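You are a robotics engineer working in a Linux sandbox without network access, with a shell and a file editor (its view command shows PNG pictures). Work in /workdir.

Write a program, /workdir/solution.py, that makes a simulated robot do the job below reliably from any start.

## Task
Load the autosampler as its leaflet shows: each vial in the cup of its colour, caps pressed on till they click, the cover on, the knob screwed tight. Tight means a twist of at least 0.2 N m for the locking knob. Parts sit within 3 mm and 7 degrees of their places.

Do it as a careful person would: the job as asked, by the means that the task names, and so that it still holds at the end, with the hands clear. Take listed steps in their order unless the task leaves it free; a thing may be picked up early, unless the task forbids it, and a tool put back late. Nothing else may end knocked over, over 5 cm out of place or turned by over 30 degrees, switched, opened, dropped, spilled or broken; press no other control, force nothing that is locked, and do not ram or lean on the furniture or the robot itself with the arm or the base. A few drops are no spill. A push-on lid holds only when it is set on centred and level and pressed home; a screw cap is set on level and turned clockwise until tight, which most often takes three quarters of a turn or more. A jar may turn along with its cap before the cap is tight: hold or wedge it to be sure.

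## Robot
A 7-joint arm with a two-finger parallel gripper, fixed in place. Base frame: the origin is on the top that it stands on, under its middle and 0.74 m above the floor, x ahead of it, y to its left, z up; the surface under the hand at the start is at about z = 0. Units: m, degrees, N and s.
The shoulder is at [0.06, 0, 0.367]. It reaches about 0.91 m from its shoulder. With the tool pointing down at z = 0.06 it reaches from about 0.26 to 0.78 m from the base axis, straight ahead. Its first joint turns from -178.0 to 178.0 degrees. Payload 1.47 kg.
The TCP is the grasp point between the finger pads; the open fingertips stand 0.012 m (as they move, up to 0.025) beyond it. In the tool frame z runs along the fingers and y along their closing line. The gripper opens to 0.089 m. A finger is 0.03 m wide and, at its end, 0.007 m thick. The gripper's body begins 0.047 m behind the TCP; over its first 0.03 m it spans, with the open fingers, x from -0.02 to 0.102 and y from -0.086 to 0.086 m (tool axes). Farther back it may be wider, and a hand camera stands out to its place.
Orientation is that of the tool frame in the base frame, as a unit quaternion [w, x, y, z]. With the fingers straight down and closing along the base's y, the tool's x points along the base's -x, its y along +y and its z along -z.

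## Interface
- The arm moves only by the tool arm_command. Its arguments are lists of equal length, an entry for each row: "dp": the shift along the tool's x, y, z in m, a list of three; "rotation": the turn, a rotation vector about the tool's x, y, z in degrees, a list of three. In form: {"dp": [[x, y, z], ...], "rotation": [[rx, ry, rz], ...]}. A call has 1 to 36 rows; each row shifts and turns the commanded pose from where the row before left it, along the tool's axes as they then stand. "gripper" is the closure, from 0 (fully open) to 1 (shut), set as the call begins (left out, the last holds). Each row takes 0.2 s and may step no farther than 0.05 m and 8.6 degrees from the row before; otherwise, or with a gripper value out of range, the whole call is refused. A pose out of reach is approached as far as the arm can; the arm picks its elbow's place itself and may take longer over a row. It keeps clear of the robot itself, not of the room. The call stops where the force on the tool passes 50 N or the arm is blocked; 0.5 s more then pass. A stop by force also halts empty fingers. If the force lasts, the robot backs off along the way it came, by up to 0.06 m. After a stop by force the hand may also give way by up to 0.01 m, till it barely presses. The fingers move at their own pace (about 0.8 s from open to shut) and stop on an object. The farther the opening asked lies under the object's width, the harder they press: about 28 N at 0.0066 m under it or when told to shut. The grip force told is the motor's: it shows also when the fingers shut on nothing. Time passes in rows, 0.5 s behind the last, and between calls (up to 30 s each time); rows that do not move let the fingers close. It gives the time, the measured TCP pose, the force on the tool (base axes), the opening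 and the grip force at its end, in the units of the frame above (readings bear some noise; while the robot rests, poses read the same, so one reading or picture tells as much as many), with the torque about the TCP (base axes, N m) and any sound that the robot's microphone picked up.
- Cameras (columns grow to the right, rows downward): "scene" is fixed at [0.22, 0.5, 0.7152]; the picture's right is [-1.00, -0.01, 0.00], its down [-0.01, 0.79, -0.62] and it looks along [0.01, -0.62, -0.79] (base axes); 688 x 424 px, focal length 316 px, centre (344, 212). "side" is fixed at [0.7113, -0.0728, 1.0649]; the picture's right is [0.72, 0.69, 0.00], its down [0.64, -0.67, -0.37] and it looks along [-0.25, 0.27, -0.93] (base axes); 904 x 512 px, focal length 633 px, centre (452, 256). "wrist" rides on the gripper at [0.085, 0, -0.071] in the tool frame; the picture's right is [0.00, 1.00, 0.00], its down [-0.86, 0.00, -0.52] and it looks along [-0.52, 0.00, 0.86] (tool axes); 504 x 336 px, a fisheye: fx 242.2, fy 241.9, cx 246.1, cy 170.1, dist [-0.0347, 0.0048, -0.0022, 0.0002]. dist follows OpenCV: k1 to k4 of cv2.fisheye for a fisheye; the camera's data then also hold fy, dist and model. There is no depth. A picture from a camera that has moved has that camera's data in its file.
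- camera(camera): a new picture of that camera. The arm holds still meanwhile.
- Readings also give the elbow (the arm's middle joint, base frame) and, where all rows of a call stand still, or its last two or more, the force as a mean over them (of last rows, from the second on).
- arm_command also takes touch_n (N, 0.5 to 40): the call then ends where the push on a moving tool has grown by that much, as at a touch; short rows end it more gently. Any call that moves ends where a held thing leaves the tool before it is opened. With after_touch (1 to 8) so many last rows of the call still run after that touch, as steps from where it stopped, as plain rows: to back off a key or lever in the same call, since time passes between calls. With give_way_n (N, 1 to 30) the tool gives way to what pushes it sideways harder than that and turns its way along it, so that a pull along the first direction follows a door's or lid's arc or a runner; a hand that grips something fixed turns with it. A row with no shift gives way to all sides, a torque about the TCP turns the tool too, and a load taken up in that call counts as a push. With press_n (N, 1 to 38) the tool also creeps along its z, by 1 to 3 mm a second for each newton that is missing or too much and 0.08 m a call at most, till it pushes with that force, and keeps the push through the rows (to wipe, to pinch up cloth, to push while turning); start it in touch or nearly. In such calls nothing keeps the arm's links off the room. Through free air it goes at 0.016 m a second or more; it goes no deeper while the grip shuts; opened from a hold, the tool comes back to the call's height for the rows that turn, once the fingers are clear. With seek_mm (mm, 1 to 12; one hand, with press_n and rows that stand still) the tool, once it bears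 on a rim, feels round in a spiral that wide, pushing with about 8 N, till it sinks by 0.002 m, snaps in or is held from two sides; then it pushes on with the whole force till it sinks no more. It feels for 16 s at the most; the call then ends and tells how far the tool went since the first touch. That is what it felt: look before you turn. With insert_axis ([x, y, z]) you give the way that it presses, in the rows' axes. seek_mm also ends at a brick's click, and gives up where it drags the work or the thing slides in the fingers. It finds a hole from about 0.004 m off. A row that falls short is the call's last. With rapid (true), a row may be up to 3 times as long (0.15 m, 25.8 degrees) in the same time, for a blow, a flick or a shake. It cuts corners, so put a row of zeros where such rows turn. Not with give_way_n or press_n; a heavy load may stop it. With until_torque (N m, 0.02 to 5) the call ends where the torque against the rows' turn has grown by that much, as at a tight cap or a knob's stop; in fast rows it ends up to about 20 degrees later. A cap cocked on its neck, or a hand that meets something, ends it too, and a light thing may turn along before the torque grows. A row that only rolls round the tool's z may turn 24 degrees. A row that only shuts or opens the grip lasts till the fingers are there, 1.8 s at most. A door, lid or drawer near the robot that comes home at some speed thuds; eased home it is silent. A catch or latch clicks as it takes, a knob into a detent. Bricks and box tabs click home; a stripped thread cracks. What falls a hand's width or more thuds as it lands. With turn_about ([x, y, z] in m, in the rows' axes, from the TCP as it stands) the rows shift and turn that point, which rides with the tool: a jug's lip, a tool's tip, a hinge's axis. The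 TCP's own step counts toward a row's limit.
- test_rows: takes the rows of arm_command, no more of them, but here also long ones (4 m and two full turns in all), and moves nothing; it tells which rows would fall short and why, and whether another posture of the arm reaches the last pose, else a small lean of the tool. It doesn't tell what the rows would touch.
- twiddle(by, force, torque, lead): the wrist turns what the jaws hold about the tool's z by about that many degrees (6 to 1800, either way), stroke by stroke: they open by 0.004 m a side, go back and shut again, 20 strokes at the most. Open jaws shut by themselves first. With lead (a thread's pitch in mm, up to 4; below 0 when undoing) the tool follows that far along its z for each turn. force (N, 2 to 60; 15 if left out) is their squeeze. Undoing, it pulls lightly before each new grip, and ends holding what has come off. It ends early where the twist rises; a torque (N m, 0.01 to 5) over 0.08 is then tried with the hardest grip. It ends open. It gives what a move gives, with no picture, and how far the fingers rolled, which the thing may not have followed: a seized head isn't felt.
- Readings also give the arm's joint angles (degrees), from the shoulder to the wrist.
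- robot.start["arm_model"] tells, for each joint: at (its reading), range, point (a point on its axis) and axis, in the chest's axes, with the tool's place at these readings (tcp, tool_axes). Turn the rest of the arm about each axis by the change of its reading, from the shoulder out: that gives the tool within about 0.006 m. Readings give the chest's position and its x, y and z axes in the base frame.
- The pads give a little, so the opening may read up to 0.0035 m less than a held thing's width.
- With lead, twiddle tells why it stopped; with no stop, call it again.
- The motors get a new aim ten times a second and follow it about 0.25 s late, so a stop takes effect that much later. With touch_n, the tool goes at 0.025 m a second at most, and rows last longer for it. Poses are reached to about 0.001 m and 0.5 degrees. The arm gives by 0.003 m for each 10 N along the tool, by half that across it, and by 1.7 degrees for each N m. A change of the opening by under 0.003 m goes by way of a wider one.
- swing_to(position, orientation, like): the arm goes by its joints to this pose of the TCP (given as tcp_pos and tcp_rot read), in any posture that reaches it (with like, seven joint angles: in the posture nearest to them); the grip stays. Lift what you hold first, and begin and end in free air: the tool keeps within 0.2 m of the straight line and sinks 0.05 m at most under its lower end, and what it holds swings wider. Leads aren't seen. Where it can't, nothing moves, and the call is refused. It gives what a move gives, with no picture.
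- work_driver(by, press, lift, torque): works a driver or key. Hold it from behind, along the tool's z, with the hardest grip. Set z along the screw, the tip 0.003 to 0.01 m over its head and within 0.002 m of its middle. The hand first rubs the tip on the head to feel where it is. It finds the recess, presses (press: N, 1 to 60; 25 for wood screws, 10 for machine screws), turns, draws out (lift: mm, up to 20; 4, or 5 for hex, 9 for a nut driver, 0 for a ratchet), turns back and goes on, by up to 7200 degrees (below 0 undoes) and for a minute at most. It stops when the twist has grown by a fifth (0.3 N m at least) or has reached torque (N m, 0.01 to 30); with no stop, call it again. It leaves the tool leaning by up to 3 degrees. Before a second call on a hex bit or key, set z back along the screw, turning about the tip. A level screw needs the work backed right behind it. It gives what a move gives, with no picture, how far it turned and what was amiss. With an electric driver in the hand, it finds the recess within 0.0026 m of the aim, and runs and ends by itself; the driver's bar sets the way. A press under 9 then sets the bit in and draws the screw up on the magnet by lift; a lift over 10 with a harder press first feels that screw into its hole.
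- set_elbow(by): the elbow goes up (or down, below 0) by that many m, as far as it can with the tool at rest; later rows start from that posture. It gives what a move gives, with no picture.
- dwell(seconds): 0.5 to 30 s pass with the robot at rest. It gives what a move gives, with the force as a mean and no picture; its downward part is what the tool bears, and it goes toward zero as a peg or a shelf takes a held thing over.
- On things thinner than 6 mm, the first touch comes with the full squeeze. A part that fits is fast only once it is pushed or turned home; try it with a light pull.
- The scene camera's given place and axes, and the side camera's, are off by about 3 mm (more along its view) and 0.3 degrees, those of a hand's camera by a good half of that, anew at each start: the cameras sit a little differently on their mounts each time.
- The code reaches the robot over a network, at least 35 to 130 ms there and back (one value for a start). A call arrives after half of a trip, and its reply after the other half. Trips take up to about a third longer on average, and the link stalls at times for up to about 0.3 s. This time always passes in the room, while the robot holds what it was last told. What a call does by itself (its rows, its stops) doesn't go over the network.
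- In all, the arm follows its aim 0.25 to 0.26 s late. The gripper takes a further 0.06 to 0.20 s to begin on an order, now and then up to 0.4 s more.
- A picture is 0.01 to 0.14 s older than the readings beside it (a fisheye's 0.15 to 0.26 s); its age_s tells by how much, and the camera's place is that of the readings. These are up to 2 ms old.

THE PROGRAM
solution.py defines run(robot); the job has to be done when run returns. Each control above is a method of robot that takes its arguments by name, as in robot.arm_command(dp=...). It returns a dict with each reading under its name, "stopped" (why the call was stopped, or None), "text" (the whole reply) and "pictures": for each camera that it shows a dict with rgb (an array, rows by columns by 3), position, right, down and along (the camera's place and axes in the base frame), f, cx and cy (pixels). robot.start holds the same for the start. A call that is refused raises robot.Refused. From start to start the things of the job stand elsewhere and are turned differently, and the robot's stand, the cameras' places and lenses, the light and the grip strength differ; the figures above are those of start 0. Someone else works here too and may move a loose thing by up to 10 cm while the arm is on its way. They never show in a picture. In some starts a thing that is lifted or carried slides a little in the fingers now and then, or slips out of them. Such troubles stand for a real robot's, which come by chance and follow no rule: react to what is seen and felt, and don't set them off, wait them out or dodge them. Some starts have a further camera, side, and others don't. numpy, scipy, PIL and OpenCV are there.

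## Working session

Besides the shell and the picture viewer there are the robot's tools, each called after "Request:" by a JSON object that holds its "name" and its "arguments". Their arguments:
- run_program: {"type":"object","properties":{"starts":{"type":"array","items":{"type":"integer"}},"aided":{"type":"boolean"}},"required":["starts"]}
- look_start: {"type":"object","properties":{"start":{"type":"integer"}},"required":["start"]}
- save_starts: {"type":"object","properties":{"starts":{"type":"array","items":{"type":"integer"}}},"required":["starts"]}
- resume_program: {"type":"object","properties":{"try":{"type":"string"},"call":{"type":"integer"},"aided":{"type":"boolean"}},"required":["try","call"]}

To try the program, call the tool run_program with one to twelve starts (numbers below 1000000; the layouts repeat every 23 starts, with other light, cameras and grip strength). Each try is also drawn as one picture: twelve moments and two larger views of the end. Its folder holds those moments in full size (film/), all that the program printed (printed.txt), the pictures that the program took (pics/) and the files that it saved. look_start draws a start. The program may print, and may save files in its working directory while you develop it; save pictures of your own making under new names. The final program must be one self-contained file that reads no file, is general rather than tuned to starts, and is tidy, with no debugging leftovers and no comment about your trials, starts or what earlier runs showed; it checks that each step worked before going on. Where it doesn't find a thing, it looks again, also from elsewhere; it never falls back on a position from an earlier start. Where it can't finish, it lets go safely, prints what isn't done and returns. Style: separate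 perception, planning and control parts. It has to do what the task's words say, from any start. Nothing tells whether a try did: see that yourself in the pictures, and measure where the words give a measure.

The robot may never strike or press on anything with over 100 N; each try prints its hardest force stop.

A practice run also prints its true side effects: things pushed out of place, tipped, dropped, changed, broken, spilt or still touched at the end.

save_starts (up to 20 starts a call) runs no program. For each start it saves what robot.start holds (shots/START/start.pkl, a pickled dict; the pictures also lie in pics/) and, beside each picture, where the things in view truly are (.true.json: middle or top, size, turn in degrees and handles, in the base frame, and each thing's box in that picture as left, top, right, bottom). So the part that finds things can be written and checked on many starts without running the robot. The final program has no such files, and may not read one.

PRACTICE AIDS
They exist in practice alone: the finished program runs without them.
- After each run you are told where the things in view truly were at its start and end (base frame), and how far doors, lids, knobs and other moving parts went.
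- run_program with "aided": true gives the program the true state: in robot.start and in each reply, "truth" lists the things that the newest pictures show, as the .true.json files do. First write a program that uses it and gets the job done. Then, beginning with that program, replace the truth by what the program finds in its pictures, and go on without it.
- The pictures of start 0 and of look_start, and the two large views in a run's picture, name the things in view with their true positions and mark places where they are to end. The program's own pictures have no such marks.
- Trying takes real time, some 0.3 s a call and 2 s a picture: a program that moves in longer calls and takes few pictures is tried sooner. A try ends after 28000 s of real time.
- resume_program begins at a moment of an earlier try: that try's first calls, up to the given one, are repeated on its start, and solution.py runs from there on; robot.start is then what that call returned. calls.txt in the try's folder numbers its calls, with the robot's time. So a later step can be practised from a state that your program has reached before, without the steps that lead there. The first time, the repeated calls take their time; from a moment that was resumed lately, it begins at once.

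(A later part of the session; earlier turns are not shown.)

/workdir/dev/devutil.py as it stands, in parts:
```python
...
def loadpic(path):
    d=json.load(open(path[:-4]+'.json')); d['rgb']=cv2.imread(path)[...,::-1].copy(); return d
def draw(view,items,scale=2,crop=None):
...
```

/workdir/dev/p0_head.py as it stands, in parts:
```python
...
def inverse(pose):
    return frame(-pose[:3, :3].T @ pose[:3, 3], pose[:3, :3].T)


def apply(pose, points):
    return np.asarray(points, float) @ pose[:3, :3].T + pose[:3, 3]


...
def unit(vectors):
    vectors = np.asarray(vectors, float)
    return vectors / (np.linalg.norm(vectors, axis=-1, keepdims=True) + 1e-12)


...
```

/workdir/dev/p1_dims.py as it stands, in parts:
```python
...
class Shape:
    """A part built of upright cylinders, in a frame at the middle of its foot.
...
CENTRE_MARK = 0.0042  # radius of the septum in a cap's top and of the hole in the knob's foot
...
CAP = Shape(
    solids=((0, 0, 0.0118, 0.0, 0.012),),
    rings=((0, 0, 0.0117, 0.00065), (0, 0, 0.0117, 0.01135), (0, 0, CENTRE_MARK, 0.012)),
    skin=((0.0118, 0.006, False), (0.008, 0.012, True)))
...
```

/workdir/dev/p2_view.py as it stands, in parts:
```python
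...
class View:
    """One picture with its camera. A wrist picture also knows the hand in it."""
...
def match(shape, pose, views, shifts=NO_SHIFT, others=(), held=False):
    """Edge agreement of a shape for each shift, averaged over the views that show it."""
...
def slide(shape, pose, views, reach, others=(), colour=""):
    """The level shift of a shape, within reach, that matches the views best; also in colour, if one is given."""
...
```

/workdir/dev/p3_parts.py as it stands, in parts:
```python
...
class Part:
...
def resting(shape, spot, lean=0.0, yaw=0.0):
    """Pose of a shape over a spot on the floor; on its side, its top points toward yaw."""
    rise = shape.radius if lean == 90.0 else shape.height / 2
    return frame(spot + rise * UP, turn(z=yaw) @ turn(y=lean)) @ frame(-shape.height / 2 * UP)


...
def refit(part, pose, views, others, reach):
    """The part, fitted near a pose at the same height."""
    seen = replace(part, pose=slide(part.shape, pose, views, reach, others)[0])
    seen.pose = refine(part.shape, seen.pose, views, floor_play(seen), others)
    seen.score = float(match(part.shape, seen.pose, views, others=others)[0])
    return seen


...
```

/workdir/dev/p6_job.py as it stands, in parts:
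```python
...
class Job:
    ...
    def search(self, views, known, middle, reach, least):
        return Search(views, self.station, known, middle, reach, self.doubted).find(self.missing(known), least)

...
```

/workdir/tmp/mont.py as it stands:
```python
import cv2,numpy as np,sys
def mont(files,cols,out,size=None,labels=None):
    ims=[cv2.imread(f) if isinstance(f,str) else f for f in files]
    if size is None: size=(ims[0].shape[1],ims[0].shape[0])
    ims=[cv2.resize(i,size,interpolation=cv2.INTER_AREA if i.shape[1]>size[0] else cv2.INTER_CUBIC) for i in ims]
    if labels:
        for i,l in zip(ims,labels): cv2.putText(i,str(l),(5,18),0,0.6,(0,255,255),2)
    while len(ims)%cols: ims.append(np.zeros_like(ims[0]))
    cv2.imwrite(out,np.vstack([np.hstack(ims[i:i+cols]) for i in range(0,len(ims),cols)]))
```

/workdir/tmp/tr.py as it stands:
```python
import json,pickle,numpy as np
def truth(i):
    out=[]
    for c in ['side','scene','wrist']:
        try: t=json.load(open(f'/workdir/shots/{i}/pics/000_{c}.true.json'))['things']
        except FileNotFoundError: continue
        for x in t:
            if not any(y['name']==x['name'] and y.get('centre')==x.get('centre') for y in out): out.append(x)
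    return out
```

View /workdir/runs/029_start200/film.png

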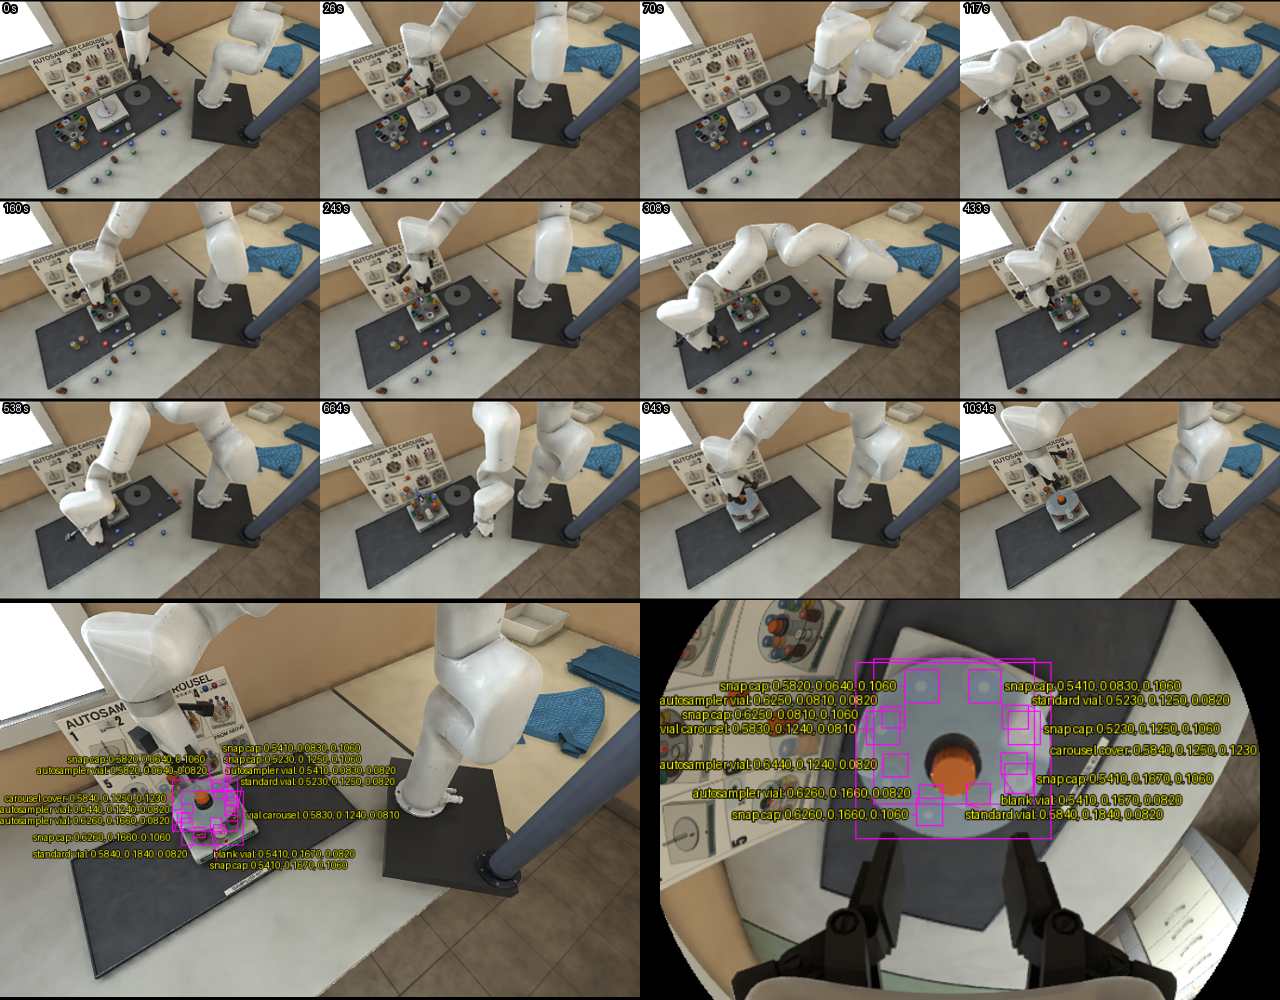

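```bash
cd /workdir; ls runs/029_start200; sed -n 1,60p runs/029_start200/calls.txt | cut -c1-220; cat tmp/ed.py tmp/i4.py tmp/pic.py dev/devutil.py dev/e11.py tmp/lg.sh
```

```text
calls.txt
film
film.png
pics
printed.txt
solution.py
1 2.0 s arm_command
2 5.4 s swing_to
3 5.5 s camera
4 8.8 s arm_command
5 8.9 s camera
6 15.2 s arm_command
7 15.3 s camera
8 20.3 s arm_command
9 20.4 s camera
10 25.5 s arm_command
11 25.6 s camera
12 30.7 s arm_command
13 30.8 s camera
14 36.2 s arm_command
15 36.3 s camera
16 40.4 s arm_command
17 40.5 s camera
18 44.2 s arm_command
19 44.3 s camera
20 50.1 s arm_command
21 50.2 s camera
22 54.1 s arm_command
23 54.2 s camera
24 60.1 s arm_command
25 60.2 s camera
26 64.1 s arm_command
27 64.2 s camera
28 70.1 s arm_command
29 70.2 s camera
30 74.5 s arm_command
31 74.7 s camera
32 76.0 s set_elbow
33 81.8 s arm_command
34 81.9 s camera
35 110.8 s arm_command
36 116.7 s arm_command
37 116.8 s camera
38 118.8 s arm_command
39 122.0 s arm_command
40 123.2 s arm_command
41 125.0 s arm_command
42 125.1 s camera
43 131.7 s arm_command
44 131.8 s camera
45 133.9 s arm_command
46 138.9 s arm_command
47 140.0 s arm_command
48 160.0 s arm_command
49 163.2 s arm_command
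50 171.1 s arm_command
51 175.3 s arm_command
52 176.9 s swing_to
53 182.8 s arm_command
54 186.0 s arm_command
55 187.5 s arm_command
56 189.9 s arm_command
57 191.0 s arm_command
58 193.1 s arm_command
59 193.2 s camera
60 195.2 s arm_command
class F:
    def __init__(s,p): s.p='/workdir/dev/'+p; s.s=open(s.p).read()
    def rep(s,a,b):
        assert s.s.count(a)==1,(s.s.count(a),a); s.s=s.s.replace(a,b); open(s.p,'w').write(s.s); return s
    def between(s,a,b,new):
        i=s.s.index(a); k=s.s.index(b,i); s.s=s.s[:i]+new+s.s[k:]; open(s.p,'w').write(s.s); return s
P0,P1,P2,P3,P4,P5,P6=[F(x) for x in ('p0_head.py','p1_dims.py','p2_view.py','p3_parts.py','p4_plan.py','p5_ctrl.py','p6_job.py')]
exec(open('/workdir/dev/devutil.py').read())
class Rb: pass
def job_from_run(d,n0=1,n1=6,n2=16):
    V=load_run(d); rb=Rb(); rb.start=pickle.load(open('shots/4/start.pkl','rb'))
    j=Job.__new__(Job); j.arm=Arm(rb); j.fitted={}; j.grip=None; j.lost_near=None; j.doubted=[]
    st=rough_station([View(loadpic(x),0.089 if 'wrist' in x else None) for x in sorted(glob.glob(d+'/pics/000_*.png'))] or V[:6])
    j.station,_=locate_station(st,V[n0:n1]); V=load_run(d)
    for v in V[:n2]: v.pose=v.given@np.array(json.loads(open(d+'/views.jsonl').readlines()[n2+1])['mount'])
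    j.loose=Search(V[n0:n2],j.station,[],j.station[:3,3],0.8).find(KIT,FAIR_MATCH,GOOD_MATCH)
    return j,V
def advance(j,n):
    for slot in SLOTS[:n]:
        part=min((p for p in j.loose if p.label==slot.label),key=lambda p:level_distance(p.middle,j.station[:3,3])); j.loose.remove(part); part.pose=j.seat(slot); j.fitted[slot]=part
if __name__=='__main__':
  ims=[]
  for run,n,label,pics in (('109',18,('knob','orange'),(124,125)),('104',10,('cap','red'),(74,75)),('108',14,('cap','blue'),(78,79))):
    j,V=job_from_run('runs/025_start'+run); advance(j,n)
    part=min((p for p in j.loose if p.label==label),key=lambda p:level_distance(p.middle,j.station[:3,3])); j.loose.remove(part)
    views=[V[k-1] for k in pics]; near=views[0].on_plane(np.array([252.,90.]),0.006)
    t=time.time(); found=j.search(views,j.parts(),on_floor(j.station,near),0.2,GOOD_MATCH)
    print(run,'%.0fs'%(time.time()-t),[(str(p),round(p.score,2),p.lean,p.middle,apply(inverse(j.station),p.middle)) for p in found]); j.loose+=found
    for p in found:
        plan=plan_grasp(j.arm.kinematics,j.surroundings(),p,None)
        print('  plan',plan and (round(roll_of(plan[0])),round(tilt_of(plan[0])),plan[1],best_gap(j.surroundings(),plan[0],p),grip_width(p,plan[0])))
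    c=found[0].middle if found else near
    ims.append(np.vstack([draw(v,[(p.shape,p.pose) for p in found],4,(c,170)) for v in views]))
  cv2.imwrite('tmp/m1.png',np.hstack(ims))
# pic.py out scale cols RUN:n[,n..][:x,y,z,half] ...   (picture numbers as in log.txt)
exec(open('/workdir/dev/devutil.py').read())
ims=[];labs=[]; sc=float(sys.argv[1]); cols=int(sys.argv[2])
for a in sys.argv[3:]:
    p=a.split(':'); d='runs/'+p[0]
    f=[x for x in sorted(glob.glob(d+'/pics/*wrist.png')) if not x.endswith('000_wrist.png')]
    n=len(open(d+'/views.jsonl').readlines()); f=f[-n:]
    for k in p[1].split(','):
        im=cv2.imread(f[int(k)-1])
        if len(p)>2: x0,y0,x1,y1=map(int,p[2].split(',')); im=im[y0:y1,x0:x1]
        im=cv2.resize(im,None,fx=sc,fy=sc,interpolation=cv2.INTER_CUBIC); cv2.putText(im,p[0][4:].replace('start','s')+':'+k,(2,12),0,0.45,(0,255,255),1); ims.append(im)
while len(ims)%cols: ims.append(ims[0]*0)
cv2.imwrite('tmp/m1.png',np.vstack([np.hstack(ims[k:k+cols]) for k in range(0,len(ims),cols)]))
import sys,json,glob,pickle,time,os,subprocess
sys.path.insert(0,'/workdir/tmp')
from mont import mont
for _f in sorted(glob.glob('/workdir/dev/p[0-9]_*.py')): exec(compile(open(_f).read(),_f,'exec'))
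np.set_printoptions(precision=4,suppress=True,linewidth=170)
def loadpic(path):
    d=json.load(open(path[:-4]+'.json')); d['rgb']=cv2.imread(path)[...,::-1].copy(); return d
def draw(view,items,scale=2,crop=None):
    im=cv2.resize(np.clip(view.rgb,0,255).astype(np.uint8)[...,::-1],None,fx=scale,fy=scale,interpolation=cv2.INTER_CUBIC)
    for it in items:
        s,p=it[:2]
        pts,_,_=outline(s,p,view,held=len(it)>2 and it[2] is True)
        if len(pts)==0: continue
        uv=(view.project(apply(p,pts))+0.5)*scale-0.5
        for u in uv: cv2.circle(im,(int(u[0]*16),int(u[1]*16)),12,(255,0,255),-1,cv2.LINE_AA,4)
        if len(it)>2 and isinstance(it[2],str): cv2.putText(im,it[2],(int(uv[:,0].max()),int(uv[:,1].min())),0,0.45,(0,255,255),1)
    if crop is not None:
        c=((view.project(np.array(crop[0]))+0.5)*scale).astype(int); h=crop[1]
        im=cv2.copyMakeBorder(im,h,h,h,h,0)[max(c[1],0):max(c[1],0)+2*h,max(c[0],0):max(c[0],0)+2*h]
        if im.shape[:2]!=(2*h,2*h): im=np.zeros((2*h,2*h,3),np.uint8)
    return im
from tr import truth
def true_station(i):
    cov=[x for x in truth(i%23) if x['name']=='carousel cover'][0]
    return frame(cov['centre'][:2]+[0],turn(z=cov['yaw']))@frame([-0.195,-0.025,0])
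def load_run(d):
    meta=[json.loads(l) for l in open(d+'/views.jsonl')]
    p=d+'/pics' if os.path.isdir(d+'/pics') else d
    f=sorted(glob.glob(p+'/*wrist.png'))
    if f and f[0].endswith('000_wrist.png'): f=f[1:]
    V=[View(loadpic(x),m['gap'],np.array(m['mount'])) for x,m in zip(f,meta)]
    return V
def start_views(i):
    return [View(loadpic(x),0.089 if 'wrist' in x else None) for x in sorted(glob.glob(f'/workdir/data/s{i}/000_*.png'))]

# ---- stress test: my own drops
_rng = np.random.default_rng()
P_DROP = {"cap": 0.45, "knob": 0.4, "vial": 0.06, "cover": 0.4, "carousel": 0.4}
_go, _fill = Job.go, Job.fill
_dropped = Counter(); _current = [None]
def _fill_noting(self, slot):
    _current[0] = slot; _fill(self, slot)
def _go_dropping(self, goal):
    part = self.grip and self.grip.part; slot = _current[0]
    if part and not _dropped[slot] and _dropped[part.kind] < {"cap": 4}.get(part.kind, 1) and goal[2, 3] > 0.12 and level_distance(goal[:3, 3], self.station[:3, 3]) < 0.1:
        _dropped[slot] = 1
        if _rng.random() < P_DROP[part.kind]:
            path = self.route(goal) or []
            ks = [k for k, t in enumerate(path) if k > 4 and level_distance(t[:3, 3], self.station[:3, 3]) > (0.085 + part.shape.radius if part.colour else 0.095)]
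            if ks:
                k = _rng.choice(ks); _dropped[part.kind] += 1
                self.arm.follow(path[:k])
                if part.colour and _rng.random() < 0.4:
                    tilted = raised(self.arm.aim, 0.02) @ frame(rotation=turn(y=_rng.uniform(5, 35) * (-1 if level_distance(self.arm.aim[:3, 3], SHOULDER) < 0.42 else 1)))
                    if self.surroundings().hand_clearance([tilted], 0.03) > 0.02: self.arm.move(tilted)
                log("INJECT DROP", part, np.round(self.arm.pose[:3, 3] * 1e3))
                self.arm.set_gap(GRIP_WIDTH[part.kind] + 0.02); self.arm.move(raised(self.arm.aim, 0.03)); self.arm.set_gap(0.0)
                self.check_grip()
    _go(self, goal)
Job.go, Job.fill = _go_dropping, _fill_noting
#!/bin/sh
sed "s/{'stopped in row \([0-9]*\)': .the force on the tool changed by as much.*/TOUCH \1/; s/'stopped in row [0-9]*': .the force on the tool changed by as much.*/TOUCH/; s/; the commanded pose is now the measured one//; s/arm_c //; s/  */ /g" $1/log.txt | cut -c1-${2:-260}
```

```bash
cd /workdir; for r in 100 103 47 105; do echo == $r; sh tmp/lg.sh runs/028_start$r 200 | grep -n -A75 "SLOT white cap" | grep -v "^[0-9]*- #[0-9]* [0-9.]* " | cut -c1-190 | head -50; done
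```

```text
== 100
241:SLOT white cap at cup 1
244- #184 picture 57 rerr [-0.4 0.5 -0.2] pose-aim [ 0.1 -0.1 0.1]
245-hover white cap was [216.8 137.2 0. ] d [-0.7 -0.4 0. ] rot [0. 0. 0.] score 0.81
249- #188 picture 58 rerr [-0.4 0.3 -0.1] pose-aim [ 0.2 -0.5 0.1]
250-picked white cap was [216. 136.8 0. ] d [ 0.7 -0.9 0. ] rot [ 0. 0. -142.5] score 0.77
257- #195 picture 59 rerr [-0.5 0.3 -0.4] pose-aim [-0.2 0. -0.3]
258-hover white cap was [314. 266.2 0. ] d [-0. 0.1 0. ] rot [0. 0. 0.] score 0.81
262- #199 picture 60 rerr [-0.4 0.5 -0.1] pose-aim [0.3 0.2 0.3]
263-picked white cap was [314. 266.3 0. ] d [ 0.3 -0.3 0. ] rot [ 0. -0. -0.] score 0.57
266-INJECT DROP white cap [489. 159. 167.]
270-TROUBLE it slipped out of the fingers
271:SLOT white cap at cup 1
274- #207 picture 61 rerr [-0.9 0.3 -0.2] pose-aim [-0.7 -0.2 -0.1]
276- #209 picture 62 rerr [-0.8 0.3 -0.2] pose-aim [ 0.1 -0.1 -0.1]
279- #212 picture 63 rerr [-0.6 0.5 -0.4] pose-aim [ 0.2 0.3 -0.2]
280-near [('white cap', 0.7, 0.0, array([0.5461, 0.1948, 0.012 ]))]
283- #215 picture 64 rerr [-0.4 0.5 -0.3] pose-aim [ 0.3 -0.1 0.1]
284-hover white cap was [546.1 194.8 6. ] d [-0.1 0.1 12. ] rot [180. 0. 0.] score 0.78
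287- #218 picture 65 rerr [-0. 0.5 0.1] pose-aim [ 0.4 -0.1 0.4]
288-hover white cap was [546.1 195. 18. ] d [ 0.4 -0.3 0. ] rot [0. 0. 0.] score 0.84
292- #222 picture 66 rerr [-0.2 0.7 0. ] pose-aim [-0. 0.3 -0.1]
293-picked white cap was [546.4 194.7 18. ] d [-0.2 0.7 0. ] rot [-0. -0. 15.] score 0.89
301- #230 picture 67 rerr [-0.2 0.4 0. ] pose-aim [-0. -0.4 0.1]
302-hover white cap was [627.7 260.3 17.8] d [-4.5 9. 0. ] rot [ -0. 0. -177.4] score 0.57
305- #233 picture 68 rerr [-0.2 0.3 -0. ] pose-aim [ 0.1 -0.3 -0.1]
306-hover white cap was [623.2 269.4 17.8] d [-4.4 -4.4 0. ] rot [ 0. 0. -4.9] score 0.38
309- #236 picture 69 rerr [-1.2 0.9 0.3] pose-aim [-0.9 0.6 0.2]
310-hover white cap was [618.8 265. 17.8] d [10.6 -6.8 -0. ] rot [ 0. -0. 178.7] score 0.47
311-TROUBLE it is not where it was
312:SLOT white cap at cup 1
316- #240 picture 70 rerr [-0.4 0.3 -0.4] pose-aim [ 0.5 -0.3 -0.8]
318- #242 picture 71 rerr [-0.4 0.6 -0.6] pose-aim [ 0. 0.1 -0.3]
320- #244 picture 72 rerr [-0.5 0.2 0. ] pose-aim [-0.3 -0.3 0.6]
321-near [('white cap', 0.52, 90.0, array([0.8574, 0.2689, 0.0178]))]
322-TROUBLE the fingers cannot get at it
323:SLOT white cap at cup 1
325- #246 picture 73 rerr [-0.6 0.2 -0.1] pose-aim [0.1 0.1 0. ]
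327- #248 picture 74 rerr [-0.2 0.5 -0.2] pose-aim [0.5 0.1 0.1]
329- #250 picture 75 rerr [-0. 0.5 0. ] pose-aim [-0. -0.1 0. ]
330-near [('white cap', 0.63, 90.0, array([0.7176, 0.4212, 0.0118]))]
333- #253 picture 76 rerr [-0.5 0.4 0.2] pose-aim [-0.4 -0.2 0.2]
334-TROUBLE it is not where it was
335:SLOT white cap at cup 1
337- #255 picture 77 rerr [-0.2 0.3 -0.2] pose-aim [ 0.2 -0.1 -0.2]
339- #257 picture 78 rerr [-0.6 0.5 -0.2] pose-aim [-0.4 0.3 -0. ]
341- #259 picture 79 rerr [-0.5 0.7 0.3] pose-aim [-0.1 0.1 0.4]
342-near [('white cap', 0.57, 90.0, array([0.4922, 0.2233, 0.0178]))]
346- #263 picture 80 rerr [-0.6 0. -0.2] pose-aim [-0.1 -0.5 -0.3]
347-TROUBLE it is not where it was
348:SLOT white cap at cup 1
== 103
253:SLOT white cap at cup 1
256- #192 picture 60 rerr [-0.8 0.8 0.1] pose-aim [-0.4 -0.2 0.2]
257-hover white cap was [494. 150.8 6. ] d [-0.2 -0. 0. ] rot [0. 0. 0.] score 0.92
261- #196 picture 61 rerr [-0.4 0.8 0. ] pose-aim [ 0.4 0.1 -0.2]
262-picked white cap was [493.9 150.8 6. ] d [ 0.4 0. -0. ] rot [ 0. 0. -90.] score 0.47
264-INJECT DROP white cap [499. 148. 128.]
268-TROUBLE it slipped out of the fingers
269:SLOT white cap at cup 1
271- #202 picture 62 rerr [-0.4 0.5 -0.2] pose-aim [-0. -0.4 -0.3]
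273- #204 picture 63 rerr [-0.6 0.7 0.1] pose-aim [-0.2 -0.1 0.3]
275- #206 picture 64 rerr [-0.5 0.6 -0.1] pose-aim [ 0.3 0.1 -0.3]
276-near [('white cap', 0.73, 0.0, array([0.5391, 0.1549, 0.012 ]))]
279- #209 picture 65 rerr [-0.5 0.9 -0.1] pose-aim [0. 0.3 0.1]
280-hover white cap was [539.1 154.9 6. ] d [ 0.8 -0.3 12. ] rot [180. 0. 0.] score 0.65
283- #212 picture 66 rerr [-0.6 0.7 0.2] pose-aim [-0.3 0. 0. ]
284-hover white cap was [539.8 154.6 18. ] d [ 0. -0.4 0. ] rot [0. 0. 0.] score 0.90
288- #216 picture 67 rerr [-0.5 0.7 0.3] pose-aim [0.2 0.2 0.1]
289-picked white cap was [539.9 154.2 18. ] d [ 0.5 0.2 -0. ] rot [ -0. 0. 112.5] score 0.68
296- #223 picture 68 rerr [-0.1 1. 0.2] pose-aim [ 0.3 0.3 -0.1]
297-hover white cap was [640.3 251.3 18. ] d [1.6 0.6 0. ] rot [0. 0. 0.] score 0.90
301- #227 picture 69 rerr [0.2 0.7 0.2] pose-aim [ 0.1 -0.4 -0. ]
302-picked white cap was [641.9 252. 18. ] d [ 0.1 -0.1 -0. ] rot [ -0. -0. 172.6] score 0.94
310- #235 picture 70 rerr [-0.5 0.2 0.3] pose-aim [-0.6 -0.8 -0. ]
311-hover white cap was [642.4 245.3 17.8] d [-4.7 8.5 0. ] rot [ -0. 0. -178.5] score 0.70
315- #239 picture 71 rerr [-0.5 0.6 0. ] pose-aim [-0.1 0.6 -0.1]
316-hover white cap was [637.8 253.8 17.8] d [ 0.1 -0.7 0. ] rot [ 0. -0. -1.] score 0.58
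320- #243 picture 72 rerr [-0. 0.7 -0. ] pose-aim [ 0.4 0.1 -0.2]
321-picked white cap was [637.9 253.1 17.8] d [ 0.3 -0.7 -0. ] rot [ 0. -0. 0.4] score 0.68
328- #250 picture 73 rerr [-0.1 0.9 0.3] pose-aim [-0.2 0.1 0.4]
329-hover white cap was [646. 254. 17.8] d [-11.7 -5.8 0. ] rot [ 0. 0. 179.3] score 0.60
333- #254 picture 74 rerr [-0.3 0.8 -0.1] pose-aim [-0.1 0.2 -0.3]
334-hover white cap was [634.3 248.1 17.8] d [0. 0.1 0. ] rot [ 0. -0. 0.5] score 0.77
339- #259 picture 75 rerr [-0.5 0.9 -0. ] pose-aim [-0.3 -0.1 -0.7]
340-picked white cap was [634.3 248.2 17.8] d [-0.8 -0.7 -0. ] rot [ 0. -0. -0.1] score 0.69
--
365:SLOT white cap at cup 1
368- #282 picture 79 rerr [-0.5 0.5 -0.3] pose-aim [-0.7 0.4 -0.5]
370- #284 picture 80 rerr [-0.3 0.3 0. ] pose-aim [ 0.2 -0.1 0.3]
372- #286 picture 81 rerr [-0.4 0.7 0.1] pose-aim [-0.1 0.1 0.1]
373-near [('white cap', 0.62, 90.0, array([0.6395, 0.2487, 0.0178]))]
376- #289 picture 82 rerr [0.2 0.9 0.2] pose-aim [0.7 0.4 0.1]
377-hover white cap was [645.3 247.1 17.8] d [-12. 4. 0.] rot [ -0. 0. -179.6] score 0.66
380- #292 picture 83 rerr [-0.3 0.6 -0.3] pose-aim [-0.1 -0.3 -0.5]
381-hover white cap was [633.3 251. 17.8] d [11.6 -3.7 -0. ] rot [ 0. -0. 178.9] score 0.73
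384- #295 picture 84 rerr [0. 0.6 0.1] pose-aim [ 0.1 -0.2 0.5]
385-hover white cap was [644.9 247.3 17.8] d [-11.7 3.7 0. ] rot [ -0. 0. -178.7] score 0.71
386-TROUBLE it is not where it was
387:SLOT white cap at cup 1
389- #297 picture 85 rerr [-1. 0.4 -0.4] pose-aim [-1.1 0. -0.5]
391- #299 picture 86 rerr [-0.2 0.7 -0.2] pose-aim [ 0.3 0.3 -0. ]
== 47
253:SLOT white cap at cup 1
256- #194 picture 59 rerr [-0.4 0.8 -0.2] pose-aim [-0.4 -0.1 -0.2]
257-hover white cap was [ 159.7 -102.2 0. ] d [-1.2 0.1 0. ] rot [0. 0. 0.] score 0.83
261- #198 picture 60 rerr [-0.4 0.5 -0.3] pose-aim [-0.1 -0.1 -0.1]
262-picked white cap was [ 158.5 -102.1 0. ] d [ 0. 0.2 -0. ] rot [ -0. 0. 180.] score 0.59
269- #205 picture 61 rerr [-0.1 0.5 -0.2] pose-aim [0.3 0. 0.1]
270-hover white cap was [ 349.7 -214.6 6. ] d [0.5 0.1 0. ] rot [0. 0. 0.] score 0.90
274- #209 picture 62 rerr [-0.1 0.6 -0.1] pose-aim [-0.1 -0. -0. ]
275-picked white cap was [ 350.2 -214.5 6. ] d [-0.2 -0.2 0. ] rot [ -0. 0. -22.6] score 0.77
277-INJECT DROP white cap [ 374. -237. 156.]
281-TROUBLE it slipped out of the fingers
282:SLOT white cap at cup 1
284- #215 picture 63 rerr [-0.2 0.8 -0.2] pose-aim [-0.1 -0. -0.2]
286- #217 picture 64 rerr [-0.5 0.8 -0.2] pose-aim [-0.2 0.2 0.1]
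288- #219 picture 65 rerr [-0.3 0.8 -0.4] pose-aim [ 0.2 -0.2 -0.2]
289-near [('white cap', 0.74, 0.0, array([ 0.3483, -0.2687, 0.012 ]))]
292- #222 picture 66 rerr [-0.1 0.5 -0.2] pose-aim [ 0.2 -0.2 0.2]
293-hover white cap was [ 348.3 -268.7 6. ] d [ 0.6 -0.7 12. ] rot [180. 0. 0.] score 0.78
296- #225 picture 67 rerr [ 0.1 0.5 -0.1] pose-aim [ 0.2 -0.2 0.1]
297-hover white cap was [ 348.9 -269.4 18. ] d [-0.5 0.5 0. ] rot [0. 0. 0.] score 0.93
301- #229 picture 68 rerr [-0.4 0.6 0.2] pose-aim [-0.4 0.3 0.5]
302-picked white cap was [ 348.4 -268.9 18. ] d [ 0.1 0.2 -0. ] rot [ 0. -0. -22.5] score 0.91
310- #237 picture 69 rerr [-0.1 0.9 0.1] pose-aim [ 0.4 0.2 -0.1]
311-hover white cap was [ 593.4 -129.7 11.8] d [ -2.7 -11.7 0. ] rot [ 0. 0. 177.6] score 0.63
315- #241 picture 70 rerr [-0.4 0. 0.3] pose-aim [-0.3 -0.9 0.2]
316-hover white cap was [ 590.7 -141.4 11.8] d [ 6.5 11.1 -0. ] rot [ -0. -0. -177.1] score 0.52
321- #246 picture 71 rerr [-0.2 0.9 0. ] pose-aim [ 0.2 0.7 -0.2]
322-hover white cap was [ 597.1 -130.3 11.8] d [ -6.3 -11. 0. ] rot [ 0. 0. 177.6] score 0.66
323-TROUBLE it is not where it was
324:SLOT white cap at cup 1
329- #251 picture 72 rerr [-0.1 0.8 -0.1] pose-aim [-0. -0.1 -0.1]
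331- #253 picture 73 rerr [-0.4 0.6 -0.4] pose-aim [-0.2 -0.3 -0.5]
333- #255 picture 74 rerr [-0.1 0.4 0. ] pose-aim [ 0.2 -0.3 0.4]
334-near [('white cap', 0.56, 90.0, array([0.7903, 0.1091, 0.0118]))]
337- #258 picture 75 rerr [0.1 0.2 0.3] pose-aim [ 0.2 -0.1 0.3]
338-TROUBLE it is not where it was
339:SLOT white cap at cup 1
342- #261 picture 76 rerr [ 0.1 0.3 -0.3] pose-aim [-0. 0. -0.5]
344- #263 picture 77 rerr [0. 0.7 0. ] pose-aim [ 0.1 0.1 -0. ]
346- #265 picture 78 rerr [-0.1 0.7 -0.1] pose-aim [-0. 0.1 0. ]
347-near [('white cap', 0.53, 90.0, array([ 0.5977, -0.137 , 0.0118]))]
350- #268 picture 79 rerr [-0. 1.2 0.1] pose-aim [0.1 0.5 0.2]
351-TROUBLE it is not where it was
352:SLOT white cap at cup 1
356- #272 picture 80 rerr [-0.1 0.6 -0.1] pose-aim [-0. -0.4 -0.3]
358- #274 picture 81 rerr [-0.3 0.7 -0.3] pose-aim [-0.3 -0.1 -0.2]
360- #276 picture 82 rerr [-0.1 1. -0. ] pose-aim [0.1 0.3 0.4]
361-near []
363- #278 picture 83 rerr [ 0.1 0.9 -0.2] pose-aim [ 0.4 -0. -0.1]
365- #280 picture 84 rerr [-0.1 0.5 -0.1] pose-aim [ 0. -0.6 0.3]
== 105
253:SLOT white cap at cup 1
256- #194 picture 59 rerr [-1. -0.4 -0.2] pose-aim [-0.7 -0.1 -0. ]
257-hover white cap was [262.5 38.3 6. ] d [-0.1 -0.6 0. ] rot [0. 0. 0.] score 0.93
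261- #198 picture 60 rerr [-0.6 -0.1 -0.1] pose-aim [ 0.2 0.1 -0. ]
262-picked white cap was [262.4 37.8 6. ] d [ 0. -0.2 -0. ] rot [ -0. -0. -172.5] score 0.77
269- #205 picture 61 rerr [-0.4 -0.1 -0.2] pose-aim [ 0.3 -0.2 -0.2]
270-hover white cap was [384. 153.2 6. ] d [-0.4 0.1 0. ] rot [0. 0. 0.] score 0.95
274- #209 picture 62 rerr [-0.6 -0.2 -0.1] pose-aim [-0.2 -0.1 -0. ]
275-picked white cap was [383.6 153.3 6. ] d [-0. 0. -0.] rot [ 0. 0. -7.6] score 0.86
277-INJECT DROP white cap [409. 158. 129.]
281-TROUBLE it slipped out of the fingers
282:SLOT white cap at cup 1
284- #215 picture 63 rerr [-0.7 -0.3 -0.1] pose-aim [-0.2 -0.2 0.2]
286- #217 picture 64 rerr [-0.7 -0.4 0.1] pose-aim [ 0.1 -0.1 0.1]
288- #219 picture 65 rerr [-0.8 -0.3 -0.3] pose-aim [ 0.1 0.1 -0.3]
289-near [('white cap', 0.59, 0.0, array([0.3774, 0.1845, 0.012 ]))]
292- #222 picture 66 rerr [-1. -0.2 -0.2] pose-aim [-0.2 0. 0.1]
293-hover white cap was [377.4 184.5 6. ] d [-2.9 5. 12. ] rot [180. 0. 0.] score 0.53
296- #225 picture 67 rerr [-0.6 -0.1 -0.4] pose-aim [ 0.3 0.1 -0.3]
297-hover white cap was [374.5 189.5 18. ] d [ 2.8 -5.3 0. ] rot [0. 0. 0.] score 0.82
300- #228 picture 68 rerr [-0.9 0. -0.4] pose-aim [-0.3 0.1 -0.2]
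301-hover white cap was [377.3 184.2 18. ] d [-0.9 3. 0. ] rot [0. 0. 0.] score 0.75
302-TROUBLE it is not where it was
303:SLOT white cap at cup 1
305- #230 picture 69 rerr [-0.6 -0.2 -0.2] pose-aim [ 0.1 -0.2 0.3]
307- #232 picture 70 rerr [-0.6 -0.4 -0.3] pose-aim [ 0.3 -0.1 -0.1]
309- #234 picture 71 rerr [-0.4 -0.1 -0.2] pose-aim [0.2 0.3 0.1]
310-near [('white cap', 0.59, 0.0, array([0.3785, 0.1848, 0.012 ]))]
313- #237 picture 72 rerr [-0.9 -0.5 -0.1] pose-aim [-0.5 -0.4 -0. ]
314-hover white cap was [378.5 184.8 6. ] d [-6.9 5.6 12. ] rot [180. 0. 0.] score 0.57
317- #240 picture 73 rerr [-0.5 -0.1 -0.1] pose-aim [0.4 0.3 0.1]
318-hover white cap was [371.6 190.4 18. ] d [ 5.3 -5.7 0. ] rot [0. 0. 0.] score 0.72
321- #243 picture 74 rerr [-0.8 -0.3 -0.1] pose-aim [-0.2 -0. -0. ]
322-hover white cap was [376.8 184.7 18. ] d [-0.8 2.5 0. ] rot [0. 0. 0.] score 0.76
326- #247 picture 75 rerr [-0.7 -0.4 -0.3] pose-aim [-0.2 -0.2 -0.2]
327-picked white cap was [376. 187.2 18. ] d [-0.5 -0.5 -0. ] rot [ 0. -0. -45.2] score 0.43
334- #254 picture 76 rerr [-0.3 0.2 0.2] pose-aim [0.3 0.5 0.5]
335-hover white cap was [456.2 364.3 12. ] d [2.5 1.7 0. ] rot [0. 0. 0.] score 0.75
338- #257 picture 77 rerr [-0.3 0.2 0.4] pose-aim [0.1 0. 0.1]
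339-hover white cap was [458.7 366. 12. ] d [ 0. -0.6 0. ] rot [0. 0. 0.] score 0.74
343- #261 picture 78 rerr [-0. 0.4 -0.2] pose-aim [ 0.1 0.1 -0.5]
344-picked white cap was [458.7 365.3 12. ] d [-0.2 0.2 -0. ] rot [ 0. 0. -180.] score 0.51
351- #268 picture 79 rerr [-0.9 0.4 -0. ] pose-aim [-0.8 0. 0.1]
352-TROUBLE it is not where it was
353:SLOT white cap at cup 1
355- #270 picture 80 rerr [-0.7 -0.4 -0.1] pose-aim [ 0.2 -0.9 0. ]
357- #272 picture 81 rerr [-0.5 -0.2 -0. ] pose-aim [-0. 0. 0.1]
359- #274 picture 82 rerr [-0.6 0.2 -0.3] pose-aim [ 0.1 0.6 -0.2]
360-near [('white cap', 0.58, 90.0, array([0.429 , 0.2287, 0.0178]))]
363- #277 picture 83 rerr [-1.1 -0.1 0.1] pose-aim [-0.4 -0.3 0.4]
```

```bash
cd /workdir; OMP_NUM_THREADS=1 python3 tmp/pic.py 2 4 028_start100:64,65,66,67:150,40,350,190 028_start103:65,66,67,68:150,40,350,190 028_start47:66,67,68,69:150,40,350,190 028_start105:66,67,68,69:150,40,350,190
```

```text
(no output)
```

View /workdir/tmp/m1.png

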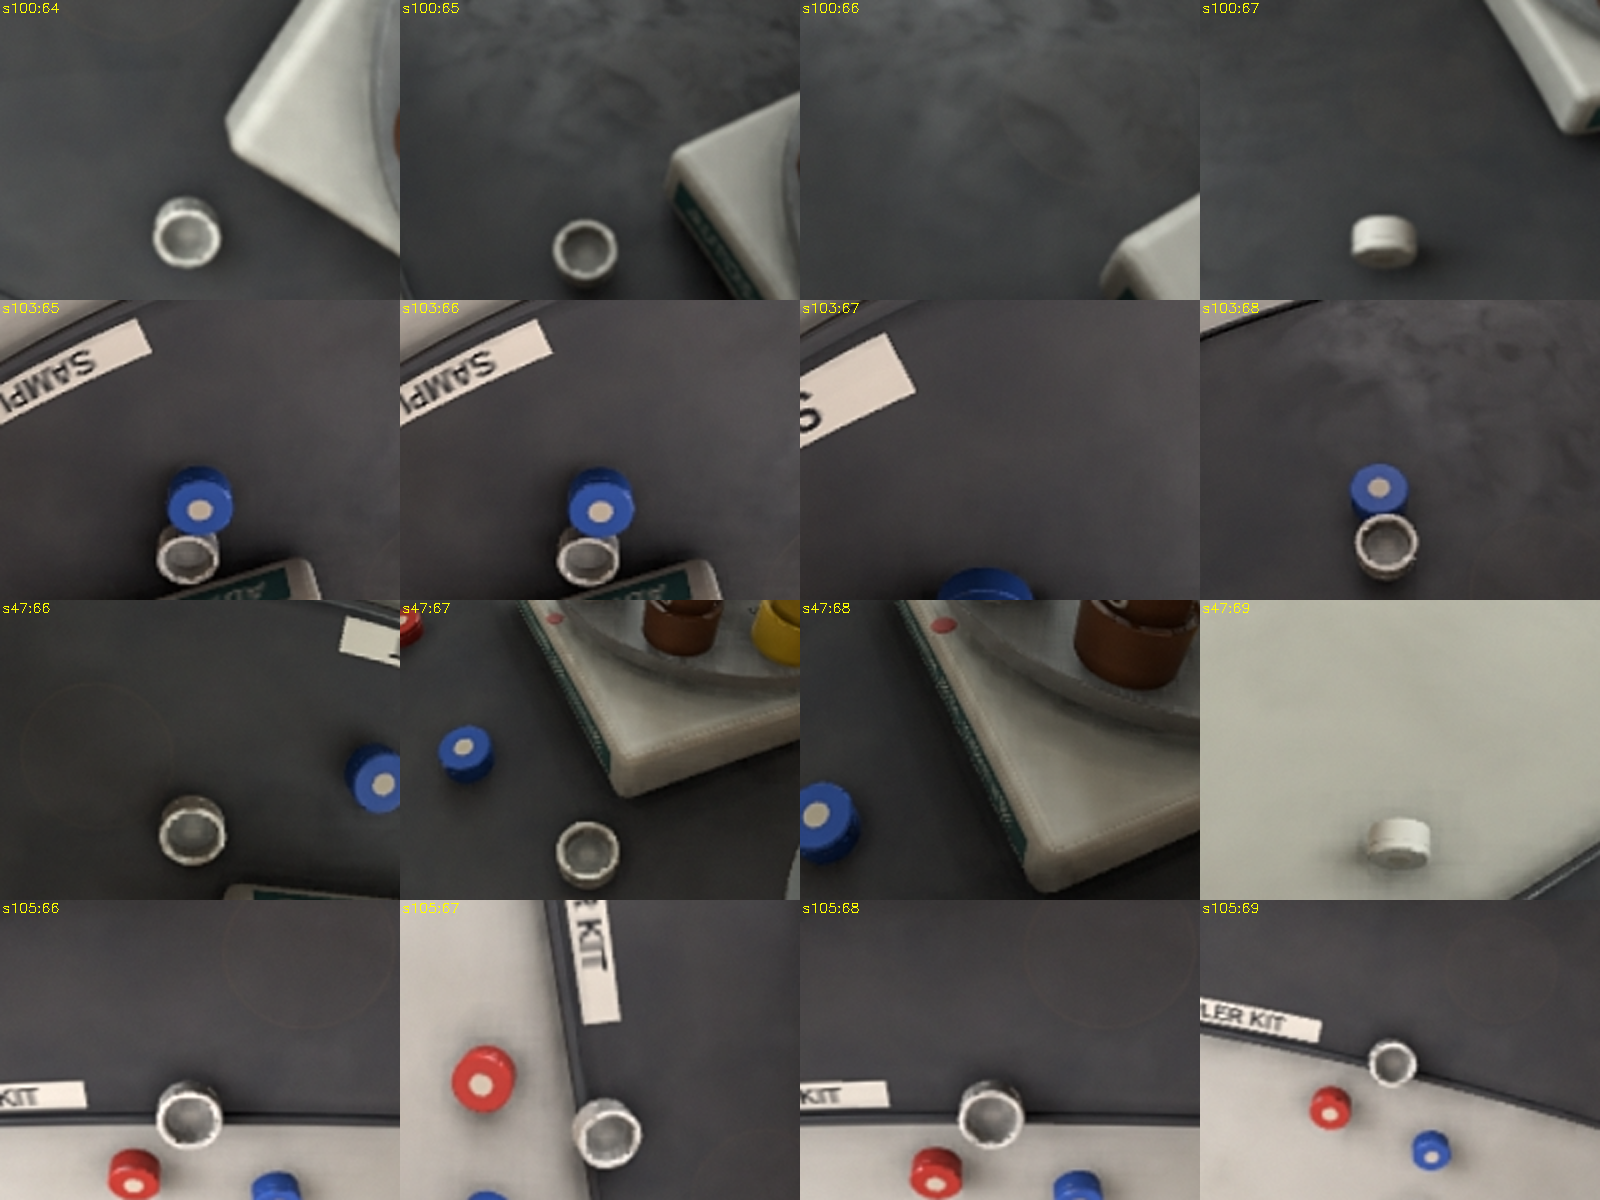

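```bash
cd /workdir; ls runs | tr '\n' ' ' | cut -c1-2500; cat > tmp/j1.py <<'E'
exec(open('/workdir/dev/devutil.py').read())
import re
out=[]
for d in sorted(glob.glob('runs/02[2-8]_start*')):
    if not os.path.exists(d+'/views.jsonl') or not os.path.exists(d+'/log.txt'): continue
    meta=[json.loads(l) for l in open(d+'/views.jsonl')]
    f=[x for x in sorted(glob.glob(d+'/pics/*wrist.png')) if not x.endswith('000_wrist.png')][-len(meta):]
    n=None
    for l in open(d+'/log.txt'):
        m=re.search(r'picture (\d+)',l)
        if m: n=int(m.group(1))
        m=re.match(r'hover (\w+) (cap|knob) was \[(.*?)\] d \[(.*?)\]',l)
        if m:
            p=(np.array(m.group(3).split(),float)+np.array(m.group(4).split(),float))/1e3
            out.append((d,n,f[n-1],meta[n-1]['gap'],meta[n-1]['mount'],m.group(1),m.group(2),p))
print(len(out),Counter((o[5],o[6],round(o[7][2]*1e3)) for o in out))
pickle.dump(out,open('tmp/hov.pkl','wb'))
E
OMP_NUM_THREADS=1 python3 tmp/j1.py
```

```text
003_start0 004_start0 005_start0 006_start0 007_start0 008_start1 008_start2 009_start0 009_start1 009_start10 009_start11 009_start2 009_start3 009_start4 009_start5 009_start6 009_start7 009_start8 009_start9 010_start12 010_start13 010_start14 010_start15 010_start16 010_start17 010_start18 010_start19 010_start20 010_start21 010_start22 011_start0 012_start0 013_start0 014_start0 015_start0 016_start0 017_start0 018_start0 019_start0 020_start1 020_start2 020_start21 020_start3 020_start4 020_start5 020_start6 020_start7 021_start47 021_start48 021_start49 021_start50 021_start52 021_start54 021_start55 021_start56 021_start58 021_start62 021_start67 021_start68 022_start0 024_start100 024_start101 024_start102 024_start103 024_start104 024_start105 024_start106 024_start107 024_start108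 024_start109 024_start110 024_start111 025_start100 025_start101 025_start102 025_start103 025_start104 025_start105 025_start106 025_start107 025_start108 025_start109 025_start110 025_start111 026_start103 026_start108 026_start110 026_start111 026_start48 026_start54 027_start104 027_start108 027_start109 028_start100 028_start101 028_start102 028_start103 028_start105 028_start106 028_start107 028_start108 028_start110 028_start111 028_start47 028_start48 029_start200 029_start201 029_start202 
587 Counter({('blue', 'cap', 6): 121, ('blue', 'cap', 0): 103, ('blue', 'cap', 12): 46, ('red', 'cap', 0): 44, ('orange', 'knob', 0): 44, ('red', 'cap', 6): 42, ('blue', 'cap', 18): 36, ('white', 'cap', 18): 36, ('white', 'cap', 6): 32, ('white', 'cap', 12): 25, ('red', 'cap', 12): 19, ('white', 'cap', 0): 13, ('red', 'cap', 18): 11, ('orange', 'knob', 6): 8, ('blue', 'cap', 112): 4, ('orange', 'knob', 21): 2, ('white', 'cap', 112): 1})
```

```bash
cd /workdir; cat > tmp/j2.py <<'E'
exec(open('/workdir/dev/devutil.py').read())
out=pickle.load(open('tmp/hov.pkl','rb')); res=[]
rng=np.random.default_rng(0)
for d,n,f,gap,mount,col,kind,p in out:
    z=round(p[2]*1e3)
    if kind!='cap' or z>50: continue
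    if col!='white' and z in(0,6) and rng.random()>0.15: continue
    v=View(loadpic(f),gap,np.array(mount)); floor=0.0 if z in (0,12) else 0.006
    spot=np.array([p[0],p[1],floor])
    c=[slide(CAP,resting(CAP,spot),[v],0.002)]
    if z>=12 and abs(p[2]*1e3-z)>0.1:
        c=[]
        for y in np.arange(0,360,10.):
            pose=resting(CAP,spot,90.,y); pose[:2,3]=p[:2]
            c.append(slide(CAP,pose,[v],0.001))
    elif z>=12: c=[slide(CAP,resting(CAP,spot,180.),[v],0.002)]
    pose=max(c,key=lambda x:x[1])[0]
    part=refit(Part('cap',pose,1,col),pose,[v],(),0.001)
    zz=CAP.height*(apply(inverse(part.pose),v.eye)[2]>0)
    ring=lambda r: float(match(Shape((),((0,0,r,zz),)),part.pose,[v])[0])
    facing=unit(v.eye-part.middle)@part.pose[:3,2]
    res.append((d,n,col,part.lean,facing,part.score,ring(CENTRE_MARK),[ring(r) for r in (0.0080,0.0085,0.009,0.0095)],draw(v,[],3,(part.middle,64)),part.pose,f,gap,mount))
pickle.dump(res,open('tmp/hov2.pkl','wb'))
res.sort(key=lambda r:(r[2]!='white',r[3]==90,max(r[7])))
for name,sel in (('m1',[r for r in res if r[2]=='white']),('m2',[r for r in res if r[2]!='white'])):
    ims=[]
    for r in sel:
        im=r[8].copy(); cv2.putText(im,'%.2f  %.2f'%(r[6],r[7][2]),(2,12),0,0.45,(0,255,255),1); cv2.putText(im,'f%.2f s%.2f'%(r[4],r[5]),(2,124),0,0.4,(0,255,0),1); ims.append(im)
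    while len(ims)%14: ims.append(ims[0]*0)
    cv2.imwrite('tmp/%s.png'%name,np.vstack([np.hstack(ims[k:k+14]) for k in range(0,len(ims),14)]))
print(np.mean([r[7] for r in res if max(r[7])>0.6],0))
E
OMP_NUM_THREADS=1 python3 tmp/j2.py
```

```text
[0.4766 0.582  0.6806 0.7464]
```

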